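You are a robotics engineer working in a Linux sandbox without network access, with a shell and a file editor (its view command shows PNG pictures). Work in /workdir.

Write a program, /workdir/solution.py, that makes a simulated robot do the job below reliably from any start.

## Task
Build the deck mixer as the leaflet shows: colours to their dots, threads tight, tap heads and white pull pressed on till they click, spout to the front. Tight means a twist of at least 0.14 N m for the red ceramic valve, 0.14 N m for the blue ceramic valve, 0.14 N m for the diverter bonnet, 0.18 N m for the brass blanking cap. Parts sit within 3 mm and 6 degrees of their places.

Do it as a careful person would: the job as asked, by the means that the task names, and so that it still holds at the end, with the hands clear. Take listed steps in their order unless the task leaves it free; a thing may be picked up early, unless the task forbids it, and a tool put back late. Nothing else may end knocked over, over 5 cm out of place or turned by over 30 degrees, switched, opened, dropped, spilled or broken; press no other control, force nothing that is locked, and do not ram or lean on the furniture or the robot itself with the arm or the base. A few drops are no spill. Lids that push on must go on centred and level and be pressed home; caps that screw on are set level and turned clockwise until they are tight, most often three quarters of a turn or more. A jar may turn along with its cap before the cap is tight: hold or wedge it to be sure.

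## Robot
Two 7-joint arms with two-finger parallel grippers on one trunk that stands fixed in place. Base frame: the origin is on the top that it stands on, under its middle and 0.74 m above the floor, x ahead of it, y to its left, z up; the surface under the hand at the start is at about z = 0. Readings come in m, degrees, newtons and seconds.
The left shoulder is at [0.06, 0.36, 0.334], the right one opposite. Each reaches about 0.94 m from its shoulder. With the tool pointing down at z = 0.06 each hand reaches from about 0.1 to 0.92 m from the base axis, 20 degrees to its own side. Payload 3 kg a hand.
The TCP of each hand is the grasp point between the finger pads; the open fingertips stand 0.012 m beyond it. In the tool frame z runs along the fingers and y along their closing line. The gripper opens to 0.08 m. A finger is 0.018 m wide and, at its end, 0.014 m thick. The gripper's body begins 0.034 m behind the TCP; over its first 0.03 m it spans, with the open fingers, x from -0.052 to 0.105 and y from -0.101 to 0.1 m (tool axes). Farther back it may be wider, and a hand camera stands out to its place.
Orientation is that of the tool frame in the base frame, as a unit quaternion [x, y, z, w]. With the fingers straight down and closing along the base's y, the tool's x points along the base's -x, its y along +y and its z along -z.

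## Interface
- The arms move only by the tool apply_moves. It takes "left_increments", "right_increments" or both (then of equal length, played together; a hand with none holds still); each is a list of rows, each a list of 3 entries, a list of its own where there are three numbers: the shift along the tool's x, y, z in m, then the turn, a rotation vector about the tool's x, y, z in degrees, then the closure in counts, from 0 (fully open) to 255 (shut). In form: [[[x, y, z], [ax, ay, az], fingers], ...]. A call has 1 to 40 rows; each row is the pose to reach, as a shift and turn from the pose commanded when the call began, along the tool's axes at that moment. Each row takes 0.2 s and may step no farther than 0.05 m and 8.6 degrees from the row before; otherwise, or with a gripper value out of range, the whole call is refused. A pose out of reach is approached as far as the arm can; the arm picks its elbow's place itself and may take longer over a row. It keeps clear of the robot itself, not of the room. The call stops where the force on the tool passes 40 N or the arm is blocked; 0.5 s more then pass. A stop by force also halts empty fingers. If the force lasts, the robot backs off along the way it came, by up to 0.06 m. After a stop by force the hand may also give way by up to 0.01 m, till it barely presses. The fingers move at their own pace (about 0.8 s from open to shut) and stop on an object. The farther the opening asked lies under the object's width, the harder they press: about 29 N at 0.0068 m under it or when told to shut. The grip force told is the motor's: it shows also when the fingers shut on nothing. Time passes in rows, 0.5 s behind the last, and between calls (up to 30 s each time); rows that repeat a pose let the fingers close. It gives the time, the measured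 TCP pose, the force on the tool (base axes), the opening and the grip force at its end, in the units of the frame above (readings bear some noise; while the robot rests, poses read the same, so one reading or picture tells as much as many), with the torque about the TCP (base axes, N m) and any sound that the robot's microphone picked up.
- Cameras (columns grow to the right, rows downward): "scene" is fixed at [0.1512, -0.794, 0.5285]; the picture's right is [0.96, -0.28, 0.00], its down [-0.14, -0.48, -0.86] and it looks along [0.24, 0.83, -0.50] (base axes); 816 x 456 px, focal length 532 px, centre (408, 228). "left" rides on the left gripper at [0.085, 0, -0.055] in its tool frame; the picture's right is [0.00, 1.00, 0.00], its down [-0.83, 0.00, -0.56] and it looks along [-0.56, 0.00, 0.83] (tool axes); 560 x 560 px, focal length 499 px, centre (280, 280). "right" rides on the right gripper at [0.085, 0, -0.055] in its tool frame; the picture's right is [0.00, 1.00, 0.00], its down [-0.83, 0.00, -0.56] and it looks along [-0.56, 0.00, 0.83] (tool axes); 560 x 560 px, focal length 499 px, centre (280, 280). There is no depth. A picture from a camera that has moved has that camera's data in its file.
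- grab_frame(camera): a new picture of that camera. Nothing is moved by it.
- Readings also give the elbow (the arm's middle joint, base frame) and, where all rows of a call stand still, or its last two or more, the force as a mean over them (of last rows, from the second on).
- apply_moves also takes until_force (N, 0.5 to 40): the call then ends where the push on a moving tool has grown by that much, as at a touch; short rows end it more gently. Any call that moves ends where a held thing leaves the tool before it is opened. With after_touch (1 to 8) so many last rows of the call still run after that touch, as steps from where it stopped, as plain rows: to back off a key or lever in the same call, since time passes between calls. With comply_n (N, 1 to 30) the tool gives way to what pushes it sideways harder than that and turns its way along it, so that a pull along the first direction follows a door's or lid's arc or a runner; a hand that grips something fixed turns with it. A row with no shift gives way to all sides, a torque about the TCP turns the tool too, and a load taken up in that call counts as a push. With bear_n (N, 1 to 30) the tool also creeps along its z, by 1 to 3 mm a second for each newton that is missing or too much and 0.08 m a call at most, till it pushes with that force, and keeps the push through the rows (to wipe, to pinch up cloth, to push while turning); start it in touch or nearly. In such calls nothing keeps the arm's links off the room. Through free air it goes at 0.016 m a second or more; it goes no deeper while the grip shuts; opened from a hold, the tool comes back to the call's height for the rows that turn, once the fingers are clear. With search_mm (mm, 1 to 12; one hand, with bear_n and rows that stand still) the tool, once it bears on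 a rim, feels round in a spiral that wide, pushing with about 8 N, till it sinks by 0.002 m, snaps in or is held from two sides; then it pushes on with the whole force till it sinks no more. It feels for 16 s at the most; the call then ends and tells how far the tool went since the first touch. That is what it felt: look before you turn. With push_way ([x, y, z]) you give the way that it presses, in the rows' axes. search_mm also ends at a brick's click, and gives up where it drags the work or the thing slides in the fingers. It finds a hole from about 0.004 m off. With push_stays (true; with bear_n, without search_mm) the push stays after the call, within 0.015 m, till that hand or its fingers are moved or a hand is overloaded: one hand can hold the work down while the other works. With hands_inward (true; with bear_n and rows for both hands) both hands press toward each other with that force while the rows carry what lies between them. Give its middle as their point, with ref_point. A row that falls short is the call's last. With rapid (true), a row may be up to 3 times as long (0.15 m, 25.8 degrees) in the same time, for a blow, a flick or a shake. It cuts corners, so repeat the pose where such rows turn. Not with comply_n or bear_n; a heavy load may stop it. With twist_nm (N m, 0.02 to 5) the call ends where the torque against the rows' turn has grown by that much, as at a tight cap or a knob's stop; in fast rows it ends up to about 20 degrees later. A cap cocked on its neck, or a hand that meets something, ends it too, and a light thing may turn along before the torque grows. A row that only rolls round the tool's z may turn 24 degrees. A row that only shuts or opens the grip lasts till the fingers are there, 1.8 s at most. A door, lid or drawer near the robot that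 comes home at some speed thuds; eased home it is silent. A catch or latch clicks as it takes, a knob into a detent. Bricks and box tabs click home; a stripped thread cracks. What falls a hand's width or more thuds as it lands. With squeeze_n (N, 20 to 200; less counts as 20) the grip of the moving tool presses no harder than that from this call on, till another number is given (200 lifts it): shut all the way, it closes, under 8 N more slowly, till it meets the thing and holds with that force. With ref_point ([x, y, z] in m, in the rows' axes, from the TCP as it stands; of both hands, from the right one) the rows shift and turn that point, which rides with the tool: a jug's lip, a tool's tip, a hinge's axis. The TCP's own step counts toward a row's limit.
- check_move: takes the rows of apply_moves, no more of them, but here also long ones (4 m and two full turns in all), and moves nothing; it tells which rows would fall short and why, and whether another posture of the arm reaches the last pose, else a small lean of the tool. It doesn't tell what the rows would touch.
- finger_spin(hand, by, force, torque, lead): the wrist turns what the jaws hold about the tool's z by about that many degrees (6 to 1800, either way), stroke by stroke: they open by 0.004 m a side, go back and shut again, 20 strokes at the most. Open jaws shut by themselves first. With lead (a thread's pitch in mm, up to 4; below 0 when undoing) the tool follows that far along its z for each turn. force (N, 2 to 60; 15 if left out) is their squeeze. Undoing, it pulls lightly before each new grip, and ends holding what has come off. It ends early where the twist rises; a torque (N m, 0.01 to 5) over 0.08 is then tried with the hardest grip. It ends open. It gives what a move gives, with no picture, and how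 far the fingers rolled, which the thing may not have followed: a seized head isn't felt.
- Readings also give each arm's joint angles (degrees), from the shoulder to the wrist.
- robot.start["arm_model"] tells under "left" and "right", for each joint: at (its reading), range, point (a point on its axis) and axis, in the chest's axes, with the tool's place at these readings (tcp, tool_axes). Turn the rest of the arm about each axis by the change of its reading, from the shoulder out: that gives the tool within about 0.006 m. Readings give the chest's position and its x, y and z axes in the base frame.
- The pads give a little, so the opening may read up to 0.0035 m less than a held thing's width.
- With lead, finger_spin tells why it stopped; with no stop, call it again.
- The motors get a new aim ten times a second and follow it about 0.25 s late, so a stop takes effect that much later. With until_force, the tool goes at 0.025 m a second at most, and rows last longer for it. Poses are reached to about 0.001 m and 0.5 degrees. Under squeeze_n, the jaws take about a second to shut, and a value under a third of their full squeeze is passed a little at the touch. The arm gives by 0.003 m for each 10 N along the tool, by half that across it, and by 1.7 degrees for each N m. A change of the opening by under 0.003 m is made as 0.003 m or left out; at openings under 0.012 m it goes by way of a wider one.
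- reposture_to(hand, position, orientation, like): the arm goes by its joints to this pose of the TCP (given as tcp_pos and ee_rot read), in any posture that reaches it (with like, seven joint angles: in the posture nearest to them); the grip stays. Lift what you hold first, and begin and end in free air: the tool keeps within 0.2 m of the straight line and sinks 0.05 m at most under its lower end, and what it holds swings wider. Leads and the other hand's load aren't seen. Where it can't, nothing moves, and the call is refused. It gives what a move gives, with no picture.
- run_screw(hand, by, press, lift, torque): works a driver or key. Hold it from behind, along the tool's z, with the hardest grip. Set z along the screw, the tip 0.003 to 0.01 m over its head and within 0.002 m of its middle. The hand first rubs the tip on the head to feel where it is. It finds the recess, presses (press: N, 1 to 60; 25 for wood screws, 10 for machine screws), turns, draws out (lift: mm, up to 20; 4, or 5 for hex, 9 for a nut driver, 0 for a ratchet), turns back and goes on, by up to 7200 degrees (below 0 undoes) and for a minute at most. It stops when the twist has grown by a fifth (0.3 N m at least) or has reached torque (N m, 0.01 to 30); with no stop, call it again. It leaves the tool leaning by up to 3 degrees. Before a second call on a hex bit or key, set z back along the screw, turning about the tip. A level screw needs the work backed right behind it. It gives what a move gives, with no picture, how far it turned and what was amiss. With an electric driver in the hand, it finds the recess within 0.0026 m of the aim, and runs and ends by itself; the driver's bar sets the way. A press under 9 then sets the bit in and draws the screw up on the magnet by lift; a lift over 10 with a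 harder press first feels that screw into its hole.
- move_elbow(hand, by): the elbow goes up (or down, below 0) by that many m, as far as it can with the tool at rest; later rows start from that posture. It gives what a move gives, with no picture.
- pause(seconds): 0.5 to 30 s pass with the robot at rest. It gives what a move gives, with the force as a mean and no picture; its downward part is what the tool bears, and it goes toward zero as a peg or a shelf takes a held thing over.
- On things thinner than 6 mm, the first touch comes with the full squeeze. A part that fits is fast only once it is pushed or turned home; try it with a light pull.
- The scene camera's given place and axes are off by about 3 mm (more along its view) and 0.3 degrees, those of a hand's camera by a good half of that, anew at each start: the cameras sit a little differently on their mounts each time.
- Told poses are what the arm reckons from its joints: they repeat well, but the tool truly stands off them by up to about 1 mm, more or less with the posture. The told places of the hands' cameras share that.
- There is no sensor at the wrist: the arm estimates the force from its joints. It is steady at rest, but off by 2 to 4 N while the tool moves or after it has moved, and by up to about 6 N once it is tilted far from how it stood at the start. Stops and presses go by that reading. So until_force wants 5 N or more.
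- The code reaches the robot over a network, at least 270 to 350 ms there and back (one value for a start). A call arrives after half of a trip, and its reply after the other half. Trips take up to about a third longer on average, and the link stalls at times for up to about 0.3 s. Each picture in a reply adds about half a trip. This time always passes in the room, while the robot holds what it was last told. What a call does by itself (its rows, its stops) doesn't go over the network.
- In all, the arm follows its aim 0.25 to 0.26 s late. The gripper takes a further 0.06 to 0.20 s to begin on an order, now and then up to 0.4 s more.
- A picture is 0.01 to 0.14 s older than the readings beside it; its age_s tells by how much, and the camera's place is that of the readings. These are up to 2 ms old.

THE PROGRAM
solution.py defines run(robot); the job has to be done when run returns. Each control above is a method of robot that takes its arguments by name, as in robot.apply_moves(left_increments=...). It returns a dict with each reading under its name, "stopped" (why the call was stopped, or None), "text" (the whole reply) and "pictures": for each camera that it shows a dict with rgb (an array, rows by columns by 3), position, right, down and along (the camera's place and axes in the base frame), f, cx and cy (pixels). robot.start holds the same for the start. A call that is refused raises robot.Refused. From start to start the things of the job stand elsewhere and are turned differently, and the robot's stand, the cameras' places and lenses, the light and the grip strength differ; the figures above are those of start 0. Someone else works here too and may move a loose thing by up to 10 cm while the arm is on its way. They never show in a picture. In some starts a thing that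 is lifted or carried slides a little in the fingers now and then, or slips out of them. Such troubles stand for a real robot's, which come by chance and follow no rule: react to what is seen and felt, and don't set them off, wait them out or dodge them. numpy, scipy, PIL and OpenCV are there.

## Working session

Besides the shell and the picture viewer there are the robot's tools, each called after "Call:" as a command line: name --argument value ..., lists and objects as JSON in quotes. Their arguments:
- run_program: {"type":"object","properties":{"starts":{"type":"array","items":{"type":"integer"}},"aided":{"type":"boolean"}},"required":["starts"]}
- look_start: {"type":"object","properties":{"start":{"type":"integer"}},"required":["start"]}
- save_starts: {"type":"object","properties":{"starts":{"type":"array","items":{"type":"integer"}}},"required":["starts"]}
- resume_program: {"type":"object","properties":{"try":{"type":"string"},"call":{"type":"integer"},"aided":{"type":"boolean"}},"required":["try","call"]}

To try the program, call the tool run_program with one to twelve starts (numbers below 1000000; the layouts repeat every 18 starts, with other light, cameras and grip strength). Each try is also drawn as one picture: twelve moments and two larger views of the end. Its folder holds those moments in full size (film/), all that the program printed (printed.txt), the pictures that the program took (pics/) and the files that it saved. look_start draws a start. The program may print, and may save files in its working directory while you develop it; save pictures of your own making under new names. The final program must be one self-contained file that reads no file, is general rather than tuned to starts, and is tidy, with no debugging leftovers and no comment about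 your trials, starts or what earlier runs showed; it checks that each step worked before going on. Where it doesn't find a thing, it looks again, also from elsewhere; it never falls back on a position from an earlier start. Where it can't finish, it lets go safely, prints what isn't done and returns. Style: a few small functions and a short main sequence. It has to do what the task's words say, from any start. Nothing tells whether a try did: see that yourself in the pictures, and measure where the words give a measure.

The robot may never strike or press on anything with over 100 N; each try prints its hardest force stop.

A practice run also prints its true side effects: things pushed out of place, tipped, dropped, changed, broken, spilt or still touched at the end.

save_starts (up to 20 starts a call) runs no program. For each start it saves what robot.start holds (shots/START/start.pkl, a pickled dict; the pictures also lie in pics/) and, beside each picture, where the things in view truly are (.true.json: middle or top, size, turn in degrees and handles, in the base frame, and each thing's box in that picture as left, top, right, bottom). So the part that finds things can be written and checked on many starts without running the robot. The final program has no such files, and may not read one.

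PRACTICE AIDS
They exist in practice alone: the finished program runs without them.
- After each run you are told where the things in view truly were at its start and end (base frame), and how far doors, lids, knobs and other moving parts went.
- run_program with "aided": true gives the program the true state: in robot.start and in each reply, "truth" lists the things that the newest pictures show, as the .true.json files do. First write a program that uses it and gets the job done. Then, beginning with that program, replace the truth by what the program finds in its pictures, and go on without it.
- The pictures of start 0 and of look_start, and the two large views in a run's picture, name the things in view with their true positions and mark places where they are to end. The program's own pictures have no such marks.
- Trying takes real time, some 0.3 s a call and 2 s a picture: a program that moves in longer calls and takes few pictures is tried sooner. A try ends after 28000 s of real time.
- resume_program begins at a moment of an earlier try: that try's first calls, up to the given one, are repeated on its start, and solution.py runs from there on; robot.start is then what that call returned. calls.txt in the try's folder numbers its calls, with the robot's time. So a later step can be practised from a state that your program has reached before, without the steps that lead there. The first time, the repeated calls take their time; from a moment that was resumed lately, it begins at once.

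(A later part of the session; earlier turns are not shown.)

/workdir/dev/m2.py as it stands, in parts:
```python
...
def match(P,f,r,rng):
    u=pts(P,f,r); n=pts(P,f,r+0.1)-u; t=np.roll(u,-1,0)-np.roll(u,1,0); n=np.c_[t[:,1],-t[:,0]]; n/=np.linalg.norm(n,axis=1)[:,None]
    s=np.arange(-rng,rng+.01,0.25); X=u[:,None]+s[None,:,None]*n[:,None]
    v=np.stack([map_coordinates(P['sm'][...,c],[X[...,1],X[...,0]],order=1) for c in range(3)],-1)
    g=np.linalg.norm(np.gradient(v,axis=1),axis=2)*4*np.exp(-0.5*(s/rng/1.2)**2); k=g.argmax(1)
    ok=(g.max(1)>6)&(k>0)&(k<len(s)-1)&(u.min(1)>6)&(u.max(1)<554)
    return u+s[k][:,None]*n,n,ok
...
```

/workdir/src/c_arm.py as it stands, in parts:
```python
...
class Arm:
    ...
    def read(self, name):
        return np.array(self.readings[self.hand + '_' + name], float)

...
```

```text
   plan c119 right [-25. -79.  72. 168.  70.  83. -14.] [ 0.2924 -0.1942  0.1334] yaw -0 lean 1 entry 0.000 0.0s
   held [0.252, -0.194, 0.166] -90.0 0 off [ 0.0466  0.0001 -0.0281] tilt 0
   note pre [('swivel spout', [0.251, -0.194, 0.13], [0.065, 0.195], -90.0, 0), ('chrome mixer body', [0.315, -0.194, 0.034], [0.006, 0.061], -90.0, 0)]
      1708 r apply {'until_force': 8} [ 0.293  -0.1942  0.1275] yaw -0.3 F [ 0.8  0.7 -2. ] Tz 0.08 w 0.0211 g 31.5  
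   short by -0.0007
      1710 r apply {'bear_n': 8} [ 0.293  -0.194   0.1271] yaw -0.2 F [-0.3  1.   6.8] Tz -0.04 w 0.0211 g 31.0  
   note press 8 [('swivel spout', [0.252, -0.194, 0.101], [0.036, 0.165], -90.0, 0), ('chrome mixer body', [0.315, -0.194, 0.034], [0.006, 0.061], -90.0, 0)]
      1713 r apply {'bear_n': 14} [ 0.2932 -0.1939  0.127 ] yaw -0.2 F [-0.6  0.5 12.4] Tz -0.16 w 0.0211 g 30.8  
   note press 14 [('swivel spout', [0.252, -0.194, 0.101], [0.036, 0.165], -90.0, 0), ('chrome mixer body', [0.315, -0.194, 0.033], [0.006, 0.061], -90.0, 0)]
      1716 r apply {'bear_n': 20} [ 0.2931 -0.194   0.1271] yaw -0.3 F [ 1.4  1.6 18.2] Tz -0.12 w 0.0211 g 30.8  
   note press 20 [('swivel spout', [0.252, -0.194, 0.1], [0.036, 0.165], -90.0, 0), ('chrome mixer body', [0.315, -0.194, 0.033], [0.006, 0.061], -90.0, 0)]
      1719 r apply {'bear_n': 26} [ 0.2932 -0.194   0.127 ] yaw -0.3 F [ 1.3  1.7 24. ] Tz -0.13 w 0.0211 g 30.4  
   note press 26 [('swivel spout', [0.252, -0.194, 0.101], [0.036, 0.165], -90.0, 0), ('chrome mixer body', [0.315, -0.194, 0.033], [0.006, 0.061], -90.0, 0)]
   AFTER {'name': 'swivel spout', 'centre': [0.249, -0.194, 0.098], 'size': [0.032, 0.124, 0.129], 'yaw': -90.0, 'tilt': 4, 'foot_top_z': [0.03, 0.167]} [ 0.2975 -0.194   0.    ]
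TIME 2098 cpu 135

start 119: the program ran to its end; ended at 1272 s after 713 calls; force stops 0; side effects: none; picture: runs/025_start119/film.png
truly, at the start (base frame, m): chrome mixer body middle [0.317, -0.145, 0.034], turned -90.0 degrees; black seat seal middle [0.255, -0.33, 0.011], turned -90.0 degrees; chrome shroud middle [0.33, -0.345, 0.025], turned -90.0 degrees; diverter piston middle [0.382, 0.015, 0.028], turned 20.0 degrees; green check valve middle [0.422, -0.028, 0.018], turned -118.0 degrees; swivel spout middle [0.391, -0.45, 0.068], turned -90.0 degrees; red ceramic valve middle [0.32, -0.524, 0.013], turned -180.0 degrees; red tap head middle [0.33, 0.14, 0.019], turned -90.0 degrees; blue tap head middle [0.255, -0.465, 0.019], turned -90.0 degrees; diverter bonnet middle [0.481, 0.122, 0.014], turned -100.0 degrees; white diverter pull middle [0.415, 0.16, 0.015], turned -90.0 degrees; brass blanking cap middle [0.43, -0.221, 0.017], turned -4.0 degrees; mixer leaflet middle [0.617, -0.1, 0.133], turned -90.0 degrees; green parts board middle [0.345, -0.145, 0.015], turned -90.0 degrees
truly, at the end (base frame, m): chrome mixer body middle [0.315, -0.144, 0.034], turned -90.0 degrees; chrome shroud middle [0.298, -0.044, 0.055], turned -84.0 degrees; chrome shroud middle [0.299, -0.244, 0.055], turned -45.0 degrees; diverter piston middle [0.341, -0.108, 0.057], turned 37.0 degrees; swivel spout middle [0.25, -0.144, 0.098], turned -90.0 degrees; red tap head middle [0.298, -0.044, 0.092], turned -104.0 degrees; blue tap head middle [0.298, -0.246, 0.086], turned 61.0 degrees; diverter bonnet middle [0.341, -0.108, 0.054], turned 53.0 degrees; white diverter pull middle [0.341, -0.108, 0.08], turned -59.0 degrees; brass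 blanking cap middle [0.341, -0.18, 0.055], turned 162.0 degrees; green parts board middle [0.344, -0.145, 0.015], turned -90.0 degrees; mixer leaflet middle [0.617, -0.1, 0.133], turned -90.0 degrees
truly, parts that move: boot dryer key slides from 0 (shut) to 4 (open) mm: -0 at the start, -0 to -0 on the way, -0 at the end
-90.0, 0)]
   AFTER {'name': 'white diverter pull', 'centre': [0.341, -0.108, 0.08], 'size': [0.022, 0.022, 0.018], 'yaw': -59.0, 'tilt': 0, 'foot_top_z': [0.071, 0.089]} [ 0.3395 -0.108   0.    ]
TIME 1433 cpu 89
TAKE swivel spout [ 0.4403 -0.45    0.006 ] tilt 3
   plan c221 right [  4. -10. -19. 162.  -6.  25. -10.] [ 0.4306 -0.45    0.0966] yaw -0 lean 3 entry 0.000 0.1s
   refine [0.391, -0.45, 0.068] -90.0 3 moved [0. 0. 0.]
      1215 r apply {'until_force': 10} [ 0.4302 -0.4501  0.096 ] yaw 0.0 F [0.3 0.1 2.2] Tz 0.1 w 0.0394 g 0.0  
      1217 r apply {'squeeze_n': 30} [ 0.4302 -0.4502  0.0961] yaw 0.0 F [0.8 0.7 2.5] Tz 0.11 w 0.0211 g 28.7  
   held [0.388, -0.45, 0.129] -90.0 3 off [ 0.0464 -0.0003 -0.0292] tilt 3
   plan c86 right [  1. -38.  50. 167.  41.  46.  14.] [ 0.2927 -0.1445  0.1321] yaw -0 lean 1 entry 0.000 0.0s
   held [0.251, -0.144, 0.166] -90.0 1 off [ 0.0454  0.0001 -0.0285] tilt 0
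   note pre [('swivel spout', [0.252, -0.144, 0.13], [0.064, 0.195], -90.0, 1), ('chrome mixer body', [0.315, -0.144, 0.034], [0.006, 0.061], -90.0, 0)]
      1238 r apply {'until_force': 8} [ 0.2932 -0.1453  0.1262] yaw 0.0 F [-3.   0.2  8.4] Tz -0.1 w 0.0211 g 29.2  
   short by -0.0004
      1240 r apply {'bear_n': 8} [ 0.293  -0.1447  0.1261] yaw -0.1 F [-2.  -0.1  8.2] Tz 0.0 w 0.0211 g 29.3  
   note press 8 [('swivel spout', [0.252, -0.144, 0.101], [0.036, 0.165], -90.0, 0), ('chrome mixer body', [0.315, -0.144, 0.034], [0.006, 0.061], -90.0, 0)]
      1243 r apply {'bear_n': 14} [ 0.2932 -0.1444  0.126 ] yaw -0.1 F [-2.2  0.3 10.6] Tz -0.01 w 0.0211 g 29.3  
   note press 14 [('swivel spout', [0.252, -0.144, 0.101], [0.036, 0.165], -90.0, 0), ('chrome mixer body', [0.315, -0.144, 0.034], [0.006, 0.061], -90.0, 0)]
      1246 r apply {'bear_n': 20} [ 0.2934 -0.1442  0.1259] yaw -0.1 F [-3.2 -0.2 17.8] Tz 0.03 w 0.0211 g 29.1  
   note press 20 [('swivel spout', [0.252, -0.144, 0.101], [0.036, 0.165], -90.0, 0), ('chrome mixer body', [0.315, -0.144, 0.033], [0.006, 0.061], -90.0, 0)]
      1249 r apply {'bear_n': 26} [ 0.2935 -0.1441  0.1258] yaw -0.1 F [-5.2 -1.7 21.6] Tz -0.02 w 0.0211 g 28.6  
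   note press 26 [('swivel spout', [0.252, -0.144, 0.101], [0.036, 0.165], -90.0, 0), ('chrome mixer body', [0.315, -0.144, 0.033], [0.006, 0.061], -90.0, 0)]
   AFTER {'name': 'swivel spout', 'centre': [0.25, -0.144, 0.098], 'size': [0.032, 0.124, 0.129], 'yaw': -90.0, 'tilt': 4, 'foot_top_z': [0.03, 0.167]} [ 0.2975 -0.144   0.    ]
TIME 1510 cpu 89

start 121: the program ran to its end; ended at 1604 s after 869 calls; force stops 0; side effects: none; picture: runs/025_start121/film.png
truly, at the start (base frame, m): chrome mixer body middle [0.317, -0.195, 0.034], turned -90.0 degrees; black seat seal middle [0.337, 0.022, 0.011], turned 108.0 degrees; chrome shroud middle [0.093, -0.034, 0.019], turned -146.0 degrees; black seat seal middle [0.174, -0.58, 0.005], turned -136.0 degrees; chrome shroud middle [0.383, -0.603, 0.019], turned -77.0 degrees; diverter piston middle [0.476, 0.012, 0.028], turned -170.0 degrees; green check valve middle [0.475, -0.089, 0.018], turned -153.0 degrees; swivel spout middle [0.391, -0.5, 0.068], turned -90.0 degrees; red ceramic valve middle [0.281, -0.59, 0.013], turned -86.0 degrees; red tap head middle [0.33, 0.09, 0.019], turned -90.0 degrees; blue ceramic valve middle [0.231, 0.125, 0.019], turned 28.0 degrees; blue tap head middle [0.255, -0.515, 0.019], turned -90.0 degrees; diverter bonnet middle [0.476, 0.163, 0.012], turned 167.0 degrees; white diverter pull middle [0.419, 0.072, 0.015], turned -34.0 degrees; brass blanking cap middle [0.436, -0.366, 0.017], turned -96.0 degrees; mixer leaflet middle [0.612, -0.111, 0.133], turned -89.0 degrees
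truly, at the end (base frame, m): chrome mixer body middle [0.315, -0.196, 0.034], turned -90.0 degrees; chrome shroud middle [0.298, -0.096, 0.055], turned -56.0 degrees; chrome shroud middle [0.298, -0.296, 0.055], turned -106.0 degrees; diverter piston middle [0.34, -0.159, 0.057], turned -156.0 degrees; swivel spout middle [0.249, -0.196, 0.098], turned -90.0 degrees; red tap head middle [0.298, -0.096, 0.094], turned -45.0 degrees; blue tap head middle [0.298, -0.296, 0.091], turned 104.0 degrees; diverter bonnet middle [0.34, -0.16, 0.053], turned 89.0 degrees; white diverter pull middle [0.34, -0.16, 0.081], turned 10.0 degrees; brass blanking cap middle [0.34, -0.232, 0.056], turned 99.0 degrees; green parts board middle [0.344, -0.196, 0.015], turned -90.0 degrees; mixer leaflet middle [0.612, -0.111, 0.133], turned -89.0 degrees
me': 'white diverter pull', 'centre': [0.34, -0.159, 0.081], 'size': [0.022, 0.022, 0.018], 'yaw': 10.0, 'tilt': 0, 'foot_top_z': [0.072, 0.09]} [ 0.3395 -0.16    0.    ]
TIME 1839 cpu 151
TAKE swivel spout [ 0.4403 -0.5     0.006 ] tilt 3
   plan c304 right [-16.  -7.  -5. 159.   1.  25. -22.] [ 0.4306 -0.5     0.0966] yaw -0 lean 3 entry 0.000 0.1s
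   refine [0.391, -0.501, 0.068] -90.0 3 moved [ 0.    -0.001  0.   ]
      1549 r apply {'until_force': 10} [ 0.4305 -0.5008  0.0966] yaw 0.4 F [-1.5 -1.8 -0.1] Tz 0.02 w 0.0396 g 0.0  
      1552 r apply {'squeeze_n': 30} [ 0.4304 -0.5008  0.0968] yaw 0.4 F [-1.7 -1.8  0.2] Tz -0.02 w 0.0211 g 26.4  
   held [0.388, -0.5, 0.129] -91.0 3 off [ 0.046   0.0011 -0.0297] tilt 3
   plan c160 right [-29. -92.  75. 168.  76.  96. -18.] [ 0.2926 -0.1965  0.132 ] yaw 1 lean 0 entry 0.000 0.0s
   held [0.251, -0.197, 0.166] -89.0 0 off [ 0.0467 -0.0005 -0.0278] tilt 0
   note pre [('swivel spout', [0.252, -0.196, 0.129], [0.064, 0.195], -90.0, 0), ('chrome mixer body', [0.315, -0.196, 0.034], [0.006, 0.061], -90.0, 0)]
      1571 r apply {'until_force': 8} [ 0.2936 -0.1962  0.1272] yaw -0.1 F [ 0.4 -1.4 -2.5] Tz -0.01 w 0.0211 g 26.4  
   short by -0.0005
      1573 r apply {'bear_n': 8} [ 0.294  -0.1958  0.1264] yaw -0.1 F [-1.2 -1.1  6.5] Tz -0.02 w 0.0211 g 26.5  
   note press 8 [('swivel spout', [0.253, -0.195, 0.101], [0.036, 0.165], -91.0, 0), ('chrome mixer body', [0.315, -0.196, 0.034], [0.006, 0.061], -90.0, 0)]
      1576 r apply {'bear_n': 14} [ 0.2941 -0.1959  0.1264] yaw -0.2 F [-0.5  0.5 12. ] Tz -0.03 w 0.0211 g 26.6  
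   note press 14 [('swivel spout', [0.253, -0.195, 0.101], [0.036, 0.165], -91.0, 0), ('chrome mixer body', [0.315, -0.196, 0.033], [0.006, 0.061], -90.0, 0)]
      1580 r apply {'bear_n': 20} [ 0.294  -0.1958  0.1264] yaw -0.2 F [ 1.  -1.3 17.7] Tz -0.02 w 0.0211 g 26.2  
   note press 20 [('swivel spout', [0.253, -0.195, 0.1], [0.036, 0.165], -91.0, 0), ('chrome mixer body', [0.315, -0.196, 0.033], [0.006, 0.061], -90.0, 0)]
      1583 r apply {'bear_n': 26} [ 0.2949 -0.1959  0.1255] yaw -0.2 F [-0.2 -1.4 23.6] Tz 0.07 w 0.0211 g 26.7  
   note press 26 [('swivel spout', [0.253, -0.196, 0.101], [0.036, 0.165], -90.0, 0), ('chrome mixer body', [0.315, -0.196, 0.033], [0.006, 0.061], -90.0, 0)]
   AFTER {'name': 'swivel spout', 'centre': [0.249, -0.196, 0.098], 'size': [0.032, 0.124, 0.129], 'yaw': -90.0, 'tilt': 4, 'foot_top_z': [0.03, 0.167]} [ 0.2975 -0.196   0.    ]
TIME 1912 cpu 151

start 123: the program ran to its end; ended at 1294 s after 754 calls; force stops 0; side effects: none; picture: runs/025_start123/film.png
truly, at the start (base frame, m): chrome mixer body middle [0.304, -0.104, 0.034], turned -90.0 degrees; black seat seal middle [0.24, 0.096, 0.011], turned -44.0 degrees; chrome shroud middle [0.32, 0.078, 0.025], turned 73.0 degrees; black seat seal middle [0.243, -0.289, 0.011], turned -90.0 degrees; chrome shroud middle [0.4, -0.509, 0.019], turned -64.0 degrees; diverter piston middle [0.46, 0.113, 0.028], turned -149.0 degrees; green check valve middle [0.4, -0.156, 0.018], turned 97.0 degrees; swivel spout middle [0.38, -0.408, 0.068], turned -90.0 degrees; red ceramic valve middle [0.243, -0.354, 0.029], turned -90.0 degrees; red tap head middle [0.315, 0.181, 0.019], turned -90.0 degrees; blue ceramic valve middle [0.227, 0.252, 0.019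], turned 164.0 degrees; blue tap head middle [0.244, -0.424, 0.019], turned -90.0 degrees; diverter bonnet middle [0.477, 0.223, 0.012], turned -141.0 degrees; white diverter pull middle [0.4, 0.202, 0.015], turned -90.0 degrees; brass blanking cap middle [0.463, -0.203, 0.017], turned 119.0 degrees; mixer leaflet middle [0.611, -0.12, 0.133], turned -90.0 degrees
truly, at the end (base frame, m): chrome mixer body middle [0.301, -0.103, 0.034], turned -90.0 degrees; chrome shroud middle [0.285, -0.003, 0.055], turned 135.0 degrees; chrome shroud middle [0.284, -0.202, 0.055], turned 12.0 degrees; diverter piston middle [0.327, -0.067, 0.057], turned -132.0 degrees; swivel spout middle [0.235, -0.103, 0.098], turned -90.0 degrees; red tap head middle [0.285, -0.003, 0.092], turned -135.0 degrees; blue ceramic valve middle [0.284, -0.203, 0.071], turned 164.0 degrees; blue tap head middle [0.284, -0.203, 0.094], turned 15.0 degrees; diverter bonnet middle [0.327, -0.067, 0.052], turned -137.0 degrees; white diverter pull middle [0.327, -0.067, 0.08], turned -75.0 degrees; brass blanking cap middle [0.326, -0.139, 0.057], turned -99.0 degrees; green parts board middle [0.331, -0.103, 0.015], turned -90.0 degrees; mixer leaflet middle [0.611, -0.12, 0.133], turned -90.0 degrees
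FTER {'name': 'white diverter pull', 'centre': [0.326, -0.067, 0.08], 'size': [0.022, 0.022, 0.018], 'yaw': -75.0, 'tilt': 0, 'foot_top_z': [0.071, 0.089]} [ 0.3255 -0.067   0.    ]
TIME 1505 cpu 91
TAKE swivel spout [ 0.4293 -0.408   0.006 ] tilt 3
   plan c153 right [ -1. -13.  -7. 165.  -3.  25.  -6.] [ 0.4196 -0.408   0.0966] yaw -0 lean 3 entry 0.000 0.1s
   refine [0.379, -0.408, 0.068] -90.0 3 moved [-0.001  0.     0.   ]
      1242 r apply {'until_force': 10} [ 0.4185 -0.4074  0.0968] yaw 0.2 F [1.5 0.2 1.5] Tz 0.36 w 0.0398 g 0.0  
      1244 r apply {'squeeze_n': 30} [ 0.4185 -0.4074  0.0968] yaw 0.2 F [1.5 0.  1.5] Tz 0.36 w 0.0211 g 30.9  
   held [0.377, -0.409, 0.128] -90.0 3 off [ 0.0454 -0.0002 -0.0288] tilt 3
   plan c49 right [ 46. -23.   4. 166.   3.  37.  48.] [ 0.278  -0.1022  0.133 ] yaw -0 lean 0 entry 0.000 0.0s
   held [0.236, -0.101, 0.167] -90.0 1 off [ 0.047   0.001  -0.0294] tilt 0
   note pre [('swivel spout', [0.238, -0.103, 0.129], [0.064, 0.194], -90.0, 1), ('chrome mixer body', [0.301, -0.103, 0.034], [0.006, 0.061], -90.0, 0)]
      1262 r apply {'until_force': 8} [ 0.2798 -0.1037  0.1266] yaw -0.3 F [ 0.6 -0.2  2.7] Tz 0.21 w 0.0211 g 30.6  
   short by 0.0000
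      1264 r apply {'bear_n': 8} [ 0.2799 -0.1037  0.1266] yaw -0.5 F [-0.4 -0.4  4.1] Tz 0.21 w 0.0211 g 30.5  
   note press 8 [('swivel spout', [0.238, -0.103, 0.101], [0.036, 0.166], -90.0, 0), ('chrome mixer body', [0.301, -0.103, 0.034], [0.006, 0.061], -90.0, 0)]
      1267 r apply {'bear_n': 14} [ 0.2799 -0.1036  0.1266] yaw -0.5 F [-1.9 -2.  10. ] Tz 0.22 w 0.0211 g 30.7  
   note press 14 [('swivel spout', [0.238, -0.103, 0.101], [0.036, 0.166], -90.0, 0), ('chrome mixer body', [0.301, -0.103, 0.034], [0.006, 0.061], -90.0, 0)]
      1270 r apply {'bear_n': 20} [ 0.28   -0.1035  0.1266] yaw -0.5 F [-3.3 -3.7 15.8] Tz 0.2 w 0.0211 g 29.8  
   note press 20 [('swivel spout', [0.239, -0.103, 0.101], [0.036, 0.166], -90.0, 0), ('chrome mixer body', [0.301, -0.103, 0.033], [0.006, 0.061], -90.0, 0)]
      1273 r apply {'bear_n': 26} [ 0.2799 -0.1035  0.1265] yaw -0.3 F [-4.8 -6.1 24.9] Tz 0.23 w 0.0211 g 30.2  
   note press 26 [('swivel spout', [0.239, -0.103, 0.101], [0.036, 0.165], -90.0, 0), ('chrome mixer body', [0.301, -0.103, 0.033], [0.006, 0.061], -90.0, 0)]
   AFTER {'name': 'swivel spout', 'centre': [0.235, -0.103, 0.098], 'size': [0.032, 0.124, 0.129], 'yaw': -90.0, 'tilt': 4, 'foot_top_z': [0.03, 0.167]} [ 0.2835 -0.103   0.    ]
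TIME 1576 cpu 92

start 125: the program ran to its end; ended at 1523 s after 814 calls; force stops 4, the hardest at 50 N; side effects: none; picture: runs/025_start125/film.png
truly, at the start (base frame, m): chrome mixer body middle [0.307, -0.106, 0.034], turned -89.0 degrees; black seat seal middle [0.188, 0.089, 0.009], turned 62.0 degrees; chrome shroud middle [0.317, 0.094, 0.025], turned -89.0 degrees; black seat seal middle [0.249, -0.292, 0.011], turned -89.0 degrees; chrome shroud middle [0.494, -0.398, 0.022], turned 94.0 degrees; diverter piston middle [0.501, 0.011, 0.015], turned -100.0 degrees; green check valve middle [0.493, -0.299, 0.007], turned 105.0 degrees; swivel spout middle [0.388, -0.409, 0.068], turned -89.0 degrees; red ceramic valve middle [0.251, -0.357, 0.029], turned -89.0 degrees; red tap head middle [0.315, 0.179, 0.019], turned -89.0 degrees; blue ceramic valve middle [0.196, 0.191, 0.019], turned -107.0 degrees; blue tap head middle [0.252, -0.427, 0.019], turned -89.0 degrees; diverter bonnet middle [0.327, 0.344, 0.008], turned 21.0 degrees; white diverter pull middle [0.399, 0.201, 0.015], turned -89.0 degrees; brass blanking cap middle [0.444, -0.059, 0.017], turned 163.0 degrees; mixer leaflet middle [0.612, -0.041, 0.133], turned -87.0 degrees
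truly, at the end (base frame, m): chrome mixer body middle [0.307, -0.106, 0.034], turned -89.0 degrees; chrome shroud middle [0.289, -0.007, 0.055], turned -43.0 degrees; black seat seal middle [0.292, -0.206, 0.041], turned 66.0 degrees; chrome shroud middle [0.388, 0.022, 0.025], turned 45.0 degrees; diverter piston middle [0.488, 0.367, 0.007], turned 145.0 degrees; swivel spout middle [0.241, -0.107, 0.098], turned -89.0 degrees; red ceramic valve middle [0.281, -0.053, 0.049], turned -13.0 degrees; red tap head middle [0.289, -0.003, 0.086], turned -176.0 degrees; blue ceramic valve middle [0.197, 0.191, 0.019], turned -107.0 degrees; blue tap head middle [0.414, -0.231, 0.019], turned -132.0 degrees; diverter bonnet middle [0.332, -0.07, 0.055], turned -76.0 degrees; white diverter pull middle [0.331, -0.07, 0.072], turned -74.0 degrees; brass blanking cap middle [0.333, -0.142, 0.054], turned 87.0 degrees; green parts board middle [0.335, -0.105, 0.015], turned -89.0 degrees; mixer leaflet middle [0.623, -0.019, 0.133], turned -84.0 degrees
21 g 27.9  hardest press of base, trunk or arm so far: 106 N | stops so far: 8, the hardest at 50 N
   note press 20 [('swivel spout', [0.244, -0.107, 0.101], [0.036, 0.165], -89.0, 0), ('chrome mixer body', [0.307, -0.106, 0.033], [0.006, 0.061], -89.0, 0)]
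      1501 r apply {'bear_n': 26} [ 0.2859 -0.1062  0.127 ] yaw 1.0 F [-1.8 -4.1 24.1] Tz 0.11 w 0.021 g 28.3  hardest press of base, trunk or arm so far: 106 N | stops so far: 8, the hardest at 50 N
   note press 26 [('swivel spout', [0.244, -0.107, 0.101], [0.036, 0.165], -89.0, 0), ('chrome mixer body', [0.307, -0.106, 0.033], [0.006, 0.061], -89.0, 0)]
      1504 r apply {} [ 0.2858 -0.1063  0.1269] yaw 0.9 F [0.8 0.3 0.6] Tz 0.02 w 0.029 g 0.0  hardest press of base, trunk or arm so far: 106 N | stops so far: 8, the hardest at 50 N
      1506 r apply {} [ 0.2853 -0.107   0.1826] yaw 0.9 F [ 1.1 -0.8  1.5] Tz -0.1 w 0.029 g 0.0  hardest press of base, trunk or arm so far: 106 N | stops so far: 8, the hardest at 50 N
   AFTER {'name': 'swivel spout', 'centre': [0.241, -0.107, 0.098], 'size': [0.032, 0.124, 0.129], 'yaw': -89.0, 'tilt': 4, 'foot_top_z': [0.03, 0.167]} [ 0.2895 -0.1063  0.    ]
TIME 1855 cpu 173
      1508 r apply {} [ 0.2859 -0.1053  0.1936] yaw 0.9 F [ 1.  -0.5  1.2] Tz -0.03 w 0.029 g 0.0  hardest press of base, trunk or arm so far: 106 N | stops so far: 8, the hardest at 50 N
      1510 r repos {} [ 0.5289 -0.1313  0.6497] yaw -4.2 F [ 3.2 -4.2  0.5] Tz 0.25 w 0.029 g 0.0  hardest press of base, trunk or arm so far: 106 N | stops so far: 8, the hardest at 50 N
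      1513 r repos {} [ 0.3404 -0.3607  1.0807] yaw 1.9 F [ 3.3 -4.8 -0.8] Tz 0.46 w 0.029 g 0.2  hardest press of base, trunk or arm so far: 106 N | stops so far: 8, the hardest at 50 N
      1516 l repos {} [0.5692 0.0916 0.6591] yaw 1.8 F [ 2.  -1.9  1.7] Tz 0.21 w 0.0285 g 0.0  hardest press of base, trunk or arm so far: 106 N | stops so far: 8, the hardest at 50 N
      1518 l repos {} [ 0.3128 -0.0449  0.2204] yaw -0.1 F [ 0.9 -1.   2. ] Tz 0.16 w 0.0285 g 0.1  hardest press of base, trunk or arm so far: 106 N | stops so far: 8, the hardest at 50 N
      1520 l apply {} [ 0.3149 -0.0467  0.2213] yaw -0.0 F [ 0.4 -0.3  2.6] Tz 0.17 w 0.0285 g 0.0  hardest press of base, trunk or arm so far: 106 N | stops so far: 8, the hardest at 50 N
      1523 l apply {} [ 0.2227 -0.0467  0.2016] yaw 0.1 F [ 1.3 -1.4  0.7] Tz 0.19 w 0.0285 g 0.1  hardest press of base, trunk or arm so far: 106 N | stops so far: 8, the hardest at 50 N
```

```bash
cd /workdir/runs; for s in 108 109 110 111 112 113 115 117 119 121 123 125; do echo "== $s: takes $(grep -c TAKE 025_start$s/printed.txt)"; grep -E "TROUBLE|FAILED|REFUSED|crack|thud|watchdog" 025_start$s/printed.txt | cut -c1-150 | uniq -c | head -8; done
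```

```text
== 108: takes 15
== 109: takes 20
      1 REFUSED reposture_to was refused: it found no way there; nothing moved [  42.8  -25.    -1.1  140.1   -0.5   64.8 -120.2] [  82.   12.    5.  146.   -
      1 REFUSED reposture_to was refused: it found no way there; nothing moved [  61.4  -24.9    0.9  139.9    0.3   65.  -120.7] [  80.   -0.    7.  146.    
      1 REFUSED reposture_to was refused: it found no way there; nothing moved [  67.    -5.3  -17.8  146.4    6.7   40.8 -121.8] [  82.   12.    5.  146.   -
      1 REFUSED reposture_to was refused: it found no way there; nothing moved [ 73.1   2.1  -6.7 142.6  -0.5  17.8 -93.1] [  82.   12.    5.  146.   -3.   22
      2 REFUSED reposture_to was refused: it found no way there; nothing moved [  77.1   -0.3    5.   144.1   -1.6   36.5 -112. ] [  82.   12.    5.  146.   -
     10 REFUSED reposture_to was refused: it found no way there; nothing moved [  77.6    5.8    6.8  145.3   -2.4   29.1 -116.4] [  82.   12.    5.  146.   -
      1 TROUBLE no clear way for the arm
      8 REFUSED reposture_to was refused: it found no way there; nothing moved [  77.6    5.8    6.8  145.3   -2.4   29.1 -116.4] [  82.   12.    5.  146.   -
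== 110: takes 18
== 111: takes 21
== 112: takes 20
      1 STEP FAILED red ceramic valve stopped (left hand): the arm was blocked; the commanded pose is now the measured one
      2 TROUBLE stopped (left hand): the arm was blocked; the commanded pose is now the measured one
      1 REFUSED reposture_to was refused: it found no way there; nothing moved [-21.7   6.3  -4.2 155.9  33.8  62.5  13. ] [  -2.   30.    3.  116.   -1.   70
      1 STEP FAILED blue ceramic valve not taken
== 113: takes 19
      1 TROUBLE the blue ceramic valve does not lie as expected
== 115: takes 18
== 117: takes 21
== 119: takes 23
      1 TROUBLE the black seat seal does not lie as expected
      5 TROUBLE the blue ceramic valve does not lie as expected
      1 STEP FAILED blue ceramic valve not taken
== 121: takes 23
      1 TROUBLE the blue ceramic valve does not lie as expected
== 123: takes 18
== 125: takes 28
      1 REFUSED apply_moves was refused: row 1 steps farther than a row can; nothing moved [ 37.3  11.2  18.9 149.8 -10.6  19.6  50.1] 0 [ 0.2881 -0.0087  0.0
      1 STEP FAILED red ceramic valve apply_moves was refused: row 1 steps farther than a row can; nothing moved
      5 TROUBLE the blue ceramic valve does not lie as expected
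      1 STEP FAILED blue ceramic valve not taken
      1       531 l repos {} [0.5196 0.3307 0.1413] yaw -144.8 F [-0.4 -0.7  1.3] Tz 0.09 w 0.0 g 22.3 stopped (left hand): the held thing left the tool; the 
      2 TROUBLE stopped (left hand): the arm was blocked (hand on something outside); the commanded pose is now the measured one
      1 STEP FAILED diverter piston not taken
      1       1249 r repos {} [ 0.4622 -0.289   0.3505] yaw -0.9 F [0.2 0.  1.7] Tz -0.08 w 0.0 g 21.5 stopped (right hand): the held thing left the tool; the
```

```bash
cd /workdir/runs; python3 - <<'E'
import re
for s in (108,109,110,111,113,115,117,119,121,123):
    L=open(f'025_start{s}/printed.txt').read().split('\n'); out=[]; cur=''
    for l in L:
        m=re.match(r'\s+STROKE (\w+) .* turn (-?\d+) total (-?\d+) torque (\S+) (\w+)',l)
        if m:
            if m[1]!=cur: out.append('\n   '+m[1]+':'); cur=m[1]
            out.append('%s/%s%s'%(m[2],m[4].replace('0.','.'),'!' if m[5]=='True' else ''))
        m=re.match(r'\s+STATE end \[\(\[(\S+), \S+\], (\S+)\)',l)
        if m: out.append('| z%s y%s'%(m[1][3:],m[2][:-2]))
        m=re.match(r'\s+STATE mini .* (\S+) torque (\S+) \[\(\[(\S+), \S+\], (\S+)\)\] \[\(.*\], (\S+)\)',l)
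        if m: out.append('(%s/%s y%s)'%(m[1].split('.')[0],m[2].replace('0.','.'),m[4][:-2]))
    print(s,' '.join(out))
E
```

```text
108 
   red: 170/.06 170/-.04 170/.02 170/.02 90/-.01! 170/-.02 140/.01! 6/-.01! 9/.00! 170/.04 9/.02! | z46 y45 (5/.07 y45) (9/.17 y45) (13/.20 y45) (17/.06 y45) (21/.12 y45) (25/.07 y45) (29/.04 y45) 
   blue: 47/.02! 170/-.17 | z5 y55 (6/.04 y49) (10/.03 y39) 
   diverter: 100/.02 101/.03 100/-.01 100/-.04 100/.08 100/-.02 100/.07 100/.01 100/.01 100/.03 66/-.19! | z44 y136 (5/.18 y130) (9/.54 y122) 
   brass: 100/.07 100/-.08 100/.00 100/.02 100/.01 101/-.03 100/.02 100/.05 100/.04 100/.26 | z43 y-154 (6/.02 y-160) (9/.10 y-169) (13/-.04 y177) (17/-.03 y159) (22/.00 y137) (25/.15 y122) (29/.18 y114)
109 
   red: 170/.02 170/-.04! 171/-.02 170/-.01 170/-.01 170/-.01 74/-.09! 29/-.06! 170/-.02! 77/-.08! 170/.13 | z46 y46 (5/.10 y46) (9/.13 y46) 
   blue: 170/.03 38/-.03! 170/.01 170/-.01 170/.09 170/-.03 170/-.03 170/-.01 46/-.09! 53/-.05! 170/.09 | z46 y66 (5/.16 y66) (10/.17 y66) (13/.14 y66) (17/.09 y65) (21/.04 y65) (26/.12 y65) (29/.19 y65) 
   diverter: 100/.02 100/.01 100/-.01 100/.02 100/.06 100/-.03 100/.19 | z46 y-65 (6/.03 y-71) (9/-.02 y-81) (14/-.02 y-95) (17/.00 y-112) (22/.03 y-134) (25/.09 y-161) (30/.02 y169) 
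   brass: 100/-.02 100/.08 100/.02 100/-.03 100/-.12 100/-.03 100/.09 100/.03 100/-.01 45/-.01! 100/.03 40/-.03! 11/-.07! 17/-.11! 16/-.04! 6/-.09! 15/-.10! 46/-.10! 4/-.07! 18/-.08! | z43 y-172 (5/.21 y-172) (9/.14 y-173)
110 
   red: 170/-.05 170/.03 170/-.03 170/-.02 170/-.02 170/-.03 55/-.14! | z46 y-114 (5/.08 y-114) (9/.14 y-114) (13/.23 y-114) (17/.17 y-117) (21/.22 y-120) (25/.19 y-120) (29/.11 y-120) 
   blue: 170/.04 170/.07 170/-.08 170/-.03 170/-.04 170/.02 54/-.13! | z46 y-73 (5/.13 y-73) (9/.24 y-73) 
   diverter: 100/-.03 100/-.17 | z48 y130 (5/.01 y125) (9/-.02 y115) 
   brass: 100/-.04 100/.08 100/-.02 100/-.03 100/.03 100/.13 | z45 y-53 (5/.01 y-59) (10/.02 y-69) (14/.02 y-83) (17/.01 y-101) (21/-.02 y-123) (25/-.03 y-148) (29/.09 y-178)
111 
   red: 171/.00 170/-.01 170/.02 170/-.02 170/-.01 170/.07 170/.09 19/-.06! 64/.03! 20/-.04! 17/-.11! | z46 y-34 (5/.13 y-34) (9/.10 y-34) (13/.18 y-34) (17/.22 y-34) (21/.18 y-35) (25/.19 y-34) (29/.05 y-34) 
   blue: 170/.05 170/.02 170/.01 170/.00 170/-.03 170/.05 82/-.05! 12/-.10! 15/-.02! 15/-.08! 170/.16 | z46 y-48 (5/.11 y-48) (9/.20 y-48) 
   diverter: 100/-.05 100/.05 100/-.02 101/.03 100/-.01 100/.07 100/-.06 101/-.22 | z45 y-49 (5/-.05 y-56) (9/.01 y-66) 
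   brass: 101/.04 100/.11 101/.05 100/-.07 100/.04 100/.13 | z45 y103 (6/-.04 y97) (10/.01 y87) (13/.04 y73) (18/.00 y55) (22/-.03 y33) (26/-.03 y7) (30/-.02 y-23)
113 
   red: 170/.18 | z5 y44 (6/.00 y38) (9/.02 y29) (13/.01 y15) (17/.01 y-3) (21/-.02 y-25) (26/.06 y-51) (29/.01 y-81) 
   blue: 171/.01 170/.15 | z49 y13 (5/-.13 y7) (9/.06 y-3) 
   diverter: 100/.11 100/.02 100/-.06 100/-.02 101/-.06 100/-.05 100/.20 | z46 y-145 (5/.08 y-150) (9/.09 y-160) 
   brass: 100/.02 100/.00 100/.12 64/.04! 100/-.03 100/.03 100/.00 100/.12 | z44 y-88 (6/-.14 y-95) (10/-.04 y-105) (13/.01 y-118) (18/-.02 y-136) (21/-.03 y-158) (26/.04 y176) (29/-.03 y147)
115 
   red: 170/.12 | z5 y144 (5/.01 y138) (10/-.01 y128) 
   blue: 170/.04 170/.02 170/.08 170/-.02 171/-.01 170/.03 170/.10 16/-.01! 20/-.06! 170/.13 | z46 y-57 (6/.07 y-57) (10/.04 y-57) (13/.15 y-57) (17/.12 y-57) (21/.17 y-57) (25/.10 y-57) (29/.03 y-57) 
   diverter: 100/-.03 100/.02 100/-.03 100/.06 100/-.02 100/.00 100/.00 100/-.03 100/-.03 100/-.07 46/-.03! 38/-.14! | z44 y-62 (5/.24 y-67) (9/.29 y-69) (13/.21 y-69) (17/.14 y-69) (22/.04 y-69) (25/.26 y-69) (29/.52 y-69) 
   brass: 100/.07 100/-.11 100/-.02 101/-.02 100/-.02 100/-.02 101/.03 100/-.04 100/.01 100/-.04 100/.12 7/-.01! 12/-.09! 13/-.06! 9/-.08! 12/-.06! 55/-.07! 25/-.04! 4/-.07! 29/-.02! | z43 y121 (5/.26 y120) (9/.30 y118)
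117 
   red: 170/.09 170/.02 170/-.02 171/.03 170/-.04 170/-.03 54/-.06! 170/.14 | z46 y-75 (5/.11 y-75) (9/.12 y-75) (13/.20 y-75) (17/.23 y-75) (21/.15 y-75) (26/.09 y-75) (29/.12 y-75) 
   blue: 170/.00 170/-.04 170/-.06 170/.03 170/-.04 170/-.03 170/.10 170/.20 | z46 y-103 (5/.19 y-103) (9/.24 y-103) 
   diverter: 100/-.06 100/-.04 100/.02 100/.01 100/.03 100/.02 101/.01 100/.01 100/-.04 100/-.06 87/-.05! 2/-.08! 5/-.08! 6/-.12! 12/-.17! | z44 y109 (5/.41 y106) (9/.38 y106) 
   brass: 100/.11 100/.04 100/.02 100/.00 100/-.02 100/-.05 101/.03 100/-.02 101/-.01 100/.00 79/-.04! 7/-.06! 10/-.04! 7/.00! 11/-.06! 3/-.07! 3/-.08! 5/-.10! 5/-.07! 7/-.10! | z43 y108 (5/.20 y108) (9/.24 y106) (13/.40 y104) (17/.38 y102) (21/.39 y100) (25/.39 y97) (29/.33 y95)
119 
   red: 170/-.04 170/-.03 170/.02 170/.04 170/-.03 170/-.03 170/.13 | z46 y-72 (6/.20 y-72) (9/.10 y-72) 
   diverter: 100/.02 100/.01 100/-.05 100/.00 100/.13 | z47 y180 (6/.02 y173) (10/.04 y163) (14/.00 y150) (17/.03 y131) (21/.02 y109) (25/-.02 y84) (30/.00 y53) 
   brass: 100/.06 100/.00 100/.03 100/.02 100/-.03 100/.14 | z45 y178 (5/.03 y172) (9/-.02 y162)
121 
   red: 170/-.03 170/.07 170/.14 | z49 y-61 (5/.04 y-66) (9/.06 y-76) 
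   blue: 171/-.03 169/-.01 170/.00 170/.03 170/-.10 170/.15 | z47 y105 (5/.04 y100) (10/.03 y89) (13/-.01 y76) (17/.16 y58) (21/.13 y50) (26/.09 y44) (29/.21 y44) 
   diverter: 100/.12 100/-.10 100/.02 100/.00 100/-.02 100/.02 100/.16 | z46 y-146 (6/.00 y-152) (10/-.02 y-162) (14/.04 y-176) (17/-.09 y166) (22/-.02 y146) (25/.07 y119) (30/.18 y89) 
   brass: 100/.03 100/.01 100/-.01 100/.06 100/.14 | z45 y115 (6/-.03 y109) (10/.09 y99)
123 
   red: 170/-.05 147/.02! 171/-.09 170/-.03 170/-.03 171/.14 | z47 y143 (6/.00 y137) (9/-.01 y127) 
   blue: 170/-.02 170/-.13 | z49 y-70 (5/.00 y-76) (10/.01 y-86) (13/.03 y-100) (17/.00 y-117) (22/.03 y-140) (26/.02 y-166) (29/.05 y164) 
   diverter: 100/.02 100/.00 100/-.05 100/.03 100/-.01 100/.03 100/.04 100/-.05 100/-.01 101/-.03 86/-.16! | z44 y-129 (5/.25 y-136) (8/.69 y-137) (13/.46 y-137) (17/.36 y-137) (21/.29 y-137) (25/.24 y-137) (30/.06 y-137) 
   brass: 100/-.01 100/.20 | z46 y-83 (6/.02 y-89) (9/.00 y-99)
```

```bash
cd /workdir/runs; c() { sed -e 's/head pan.*\] |//' -e 's/hardest press of base, trunk or arm so far/HP/' -e 's/   */ /g' | cut -c1-$1; }; awk '/TAKE red ceramic/{f=1} f{print} /STEP FAILED blue/{exit}' 025_start112/printed.txt | grep -v -E "^ +[0-9]+ . (apply|repos) \{\} .*(head pan|hardest)" | c 190 | head -42; grep -m3 -B3 "hardest press" 025_start112/printed.txt | c 250
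```

```text
TAKE red ceramic valve [ 0.3171 -0.4827 0.013 ] tilt 90
 plan c691 right [-52. 12. 2. 159. 62. 51. 11.] [ 0.3273 -0.4643 0.0159] yaw -119 lean 48 entry 0.000 1.5s
 refine [0.328, -0.463, 0.013] 151.0 90 moved [0. 0. 0.]
 176 r apply {'until_force': 10} [ 0.3276 -0.464 0.0158] yaw -118.5 F [-2.9 -4.2 0.9] Tz -0.08 w 0.0429 g 0.0 head pan, tilt: [-13.6, 61.5]
 177 r apply {'squeeze_n': 30} [ 0.3275 -0.464 0.0158] yaw -118.5 F [-3.2 -4. 1. ] Tz -0.07 w 0.0303 g 31.7 head pan, tilt: [-13.6, 61.5]
 held [0.307, -0.502, 0.054] 150.0 90 off [ 0.0008 0.0006 -0.0002] tilt 90
 plan c387 right [ 65. 57. -5. 79. -84. 20. -71.] [0.4837 0.3592 0.0216] yaw -150 lean 48 entry 0.000 0.8s
 held [0.447, 0.337, 0.059] 119.0 90 off [-0.0002 0.0004 0.0005] tilt 90
 216 r apply {'until_force': 6} [0.4837 0.3599 0.0156] yaw -150.1 F [-1.7 -3.8 4.3] Tz 0.29 w 0.0303 g 32.5 head pan, tilt: [-13.6, 61.5]
 refine [0.485, 0.36, 0.013] 120.0 90 moved [-0.0002 -0.001 -0. ]
TAKE red ceramic valve [0.4655 0.3488 0.013 ] tilt 90
 plan c330 left [ -6. 38. -4. 108. 18. 81. 10.] [0.4837 0.3593 0.0159] yaw 30 lean 48 entry 0.000 0.0s
 refine [0.485, 0.36, 0.013] 120.0 90 moved [0. 0. 0.]
 246 l apply {'until_force': 10} [0.4842 0.3595 0.0157] yaw 30.1 F [ 2.2 1.5 -0.7] Tz 0.18 w 0.0429 g 0.1 head pan, tilt: [-13.6, 61.5]
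 248 l apply {'squeeze_n': 30} [0.4835 0.3597 0.0156] yaw 30.2 F [1.7 1.5 0.1] Tz 0.15 w 0.03 g 31.8 head pan, tilt: [-13.6, 61.5]
 held [0.524, 0.382, 0.054] 120.0 90 off [ 0.0003 0.0006 -0.0001] tilt 90
 plan c109 left [ -6. 13. 6. 144. -2. 56. -179.] [0.3641 0.3602 0.0279] yaw -180 lean 33 entry 0.000 0.5s
 plan c323 left [ 3. 32. -3. 117. 2. 78. -1.] [0.4237 0.36 0.0219] yaw -0 lean 48 entry 0.000 0.0s
STEP FAILED red ceramic valve stopped (left hand): the arm was blocked; the commanded pose is now the measured one
TIME 392 cpu 49
TAKE blue ceramic valve [0.1648 0.2878 0.019 ] tilt 90
 plan c1233 left [ 21. 10. 7. 161. -3. 57. 1.] [0.183 0.301 0.0219] yaw -30 lean 48 entry 0.000 9.4s
 plan c1233 left [ 21. 10. 7. 161. -3. 57. 1.] [0.183 0.301 0.0219] yaw -30 lean 48 entry 0.000 24.0s
TROUBLE stopped (left hand): the arm was blocked; the commanded pose is now the measured one
TAKE blue ceramic valve [0.1648 0.2878 0.019 ] tilt 90
 plan c1233 left [ 21. 10. 7. 161. -3. 57. 1.] [0.183 0.301 0.0219] yaw -30 lean 48 entry 0.000 9.5s
 plan c1233 left [ 21. 10. 7. 161. -3. 57. 1.] [0.183 0.301 0.0219] yaw -30 lean 48 entry 0.000 23.9s
TROUBLE stopped (left hand): the arm was blocked; the commanded pose is now the measured one
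TAKE blue ceramic valve [0.1648 0.2878 0.019 ] tilt 90
 plan c1232 left [ 35. 10. -7. 161. -0. 57. -2.] [0.183 0.301 0.0219] yaw -30 lean 48 entry 0.000 9.6s
 plan c1232 left [ 23. 10. 5. 161. -3. 57. 0.] [0.183 0.301 0.0219] yaw -30 lean 48 entry 0.000 23.9s
 refine [0.183, 0.301, 0.019] 126.0 90 moved [0. 0. 0.]
 397 l apply {'until_force': 10} [0.1828 0.301 0.021 ] yaw -30.1 F [0.8 0.1 0.1] Tz 0.24 w 0.0711 g 0.1 stops so far: 7
 398 l apply {'squeeze_n': 30} [0.183 0.3012 0.0211] yaw -29.6 F [ 0.7 0.4 -0.4] Tz 0.23 w 0.0453 g 31.9 stops so far: 7
 held [0.222, 0.279, 0.061] 127.0 91 off [ 0.0005 0.0013 -0.0003] tilt 90
 plan c339 left [ -3. 20. 3. 142. -1. 66. 1.] [0.305 0.36 0.021] yaw -0 lean 48 entry 0.000 0.1s
 held [0.349, 0.362, 0.06] 157.0 91 off [0.0003 0.0016 0.0003] tilt 90
 425 l apply {'until_force': 6} [0.3057 0.3606 0.0151] yaw 0.1 F [2.2 1. 1.8] Tz 0.39 w 0.0453 g 32.1 stopped in row 7 (left hand): the force on the tool changed by as much as was asked; the
 refine [0.305, 0.361, 0.013] 157.0 90 moved [ 0.0002 0.0002 -0.0006]
TAKE blue ceramic valve [0.2962 0.3403 0.013 ] tilt 90
 plan c332 left [-23. 15. -2. 154. 37. 57. 9.] [0.3044 0.3596 0.0159] yaw 67 lean 48 entry 0.000 0.0s
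 refine [0.305, 0.361, 0.013] 157.0 90 moved [0. 0. 0.]
REFUSED reposture_to was refused: it found no way there; nothing moved [-21.7 6.3 -4.2 155.9 33.8 62.5 13. ] [ -2. 30. 3. 116. -1. 70. -179.] [0.3215 0.4001 0.0964] [0.5209691345090278, 0.35995173577391526, 0.0762848892256065]
 459 l repos {} [0.3207 0.4003 0.2371] yaw 67.5 F [ 0.7 0. -2.5] Tz 0.02 w 0.03 g 32.0 stops so far: 7
 462 l repos {} [0.4201 0.4131 0.1752] yaw -54.9 F [0. 0.7 0.1] Tz 0.22 w 0.03 g 32.5 stops so far: 7
 466 l repos {} [0.4995 0.3689 0.0881] yaw -166.6 F [ 2.4 0.2 -0.5] Tz 0.18 w 0.03 g 31.8 stopped (left hand): the arm was blocked (hand on something outside); the commanded pose i the left wrist leant on something, up to 40 N | HP: 39 N | stops so f
 plan c332 left [ 7. 20. -7. 142. 2. 67. -2.] [0.304 0.36 0.0225] yaw -0 lean 48 entry 0.000 0.0s
 486 l repos {} [0.3488 0.3598 0.1023] yaw -0.0 F [ 2. 1.6 -2.4] Tz 0.31 w 0.03 g 32.2 HP: 39 N | stops so far: 8
 488 l repos {} [0.349 0.3597 0.0623] yaw -0.2 F [ 1. 1.3 -1. ] Tz 0.32 w 0.03 g 31.9 HP: 39 N | stops so far: 8
```

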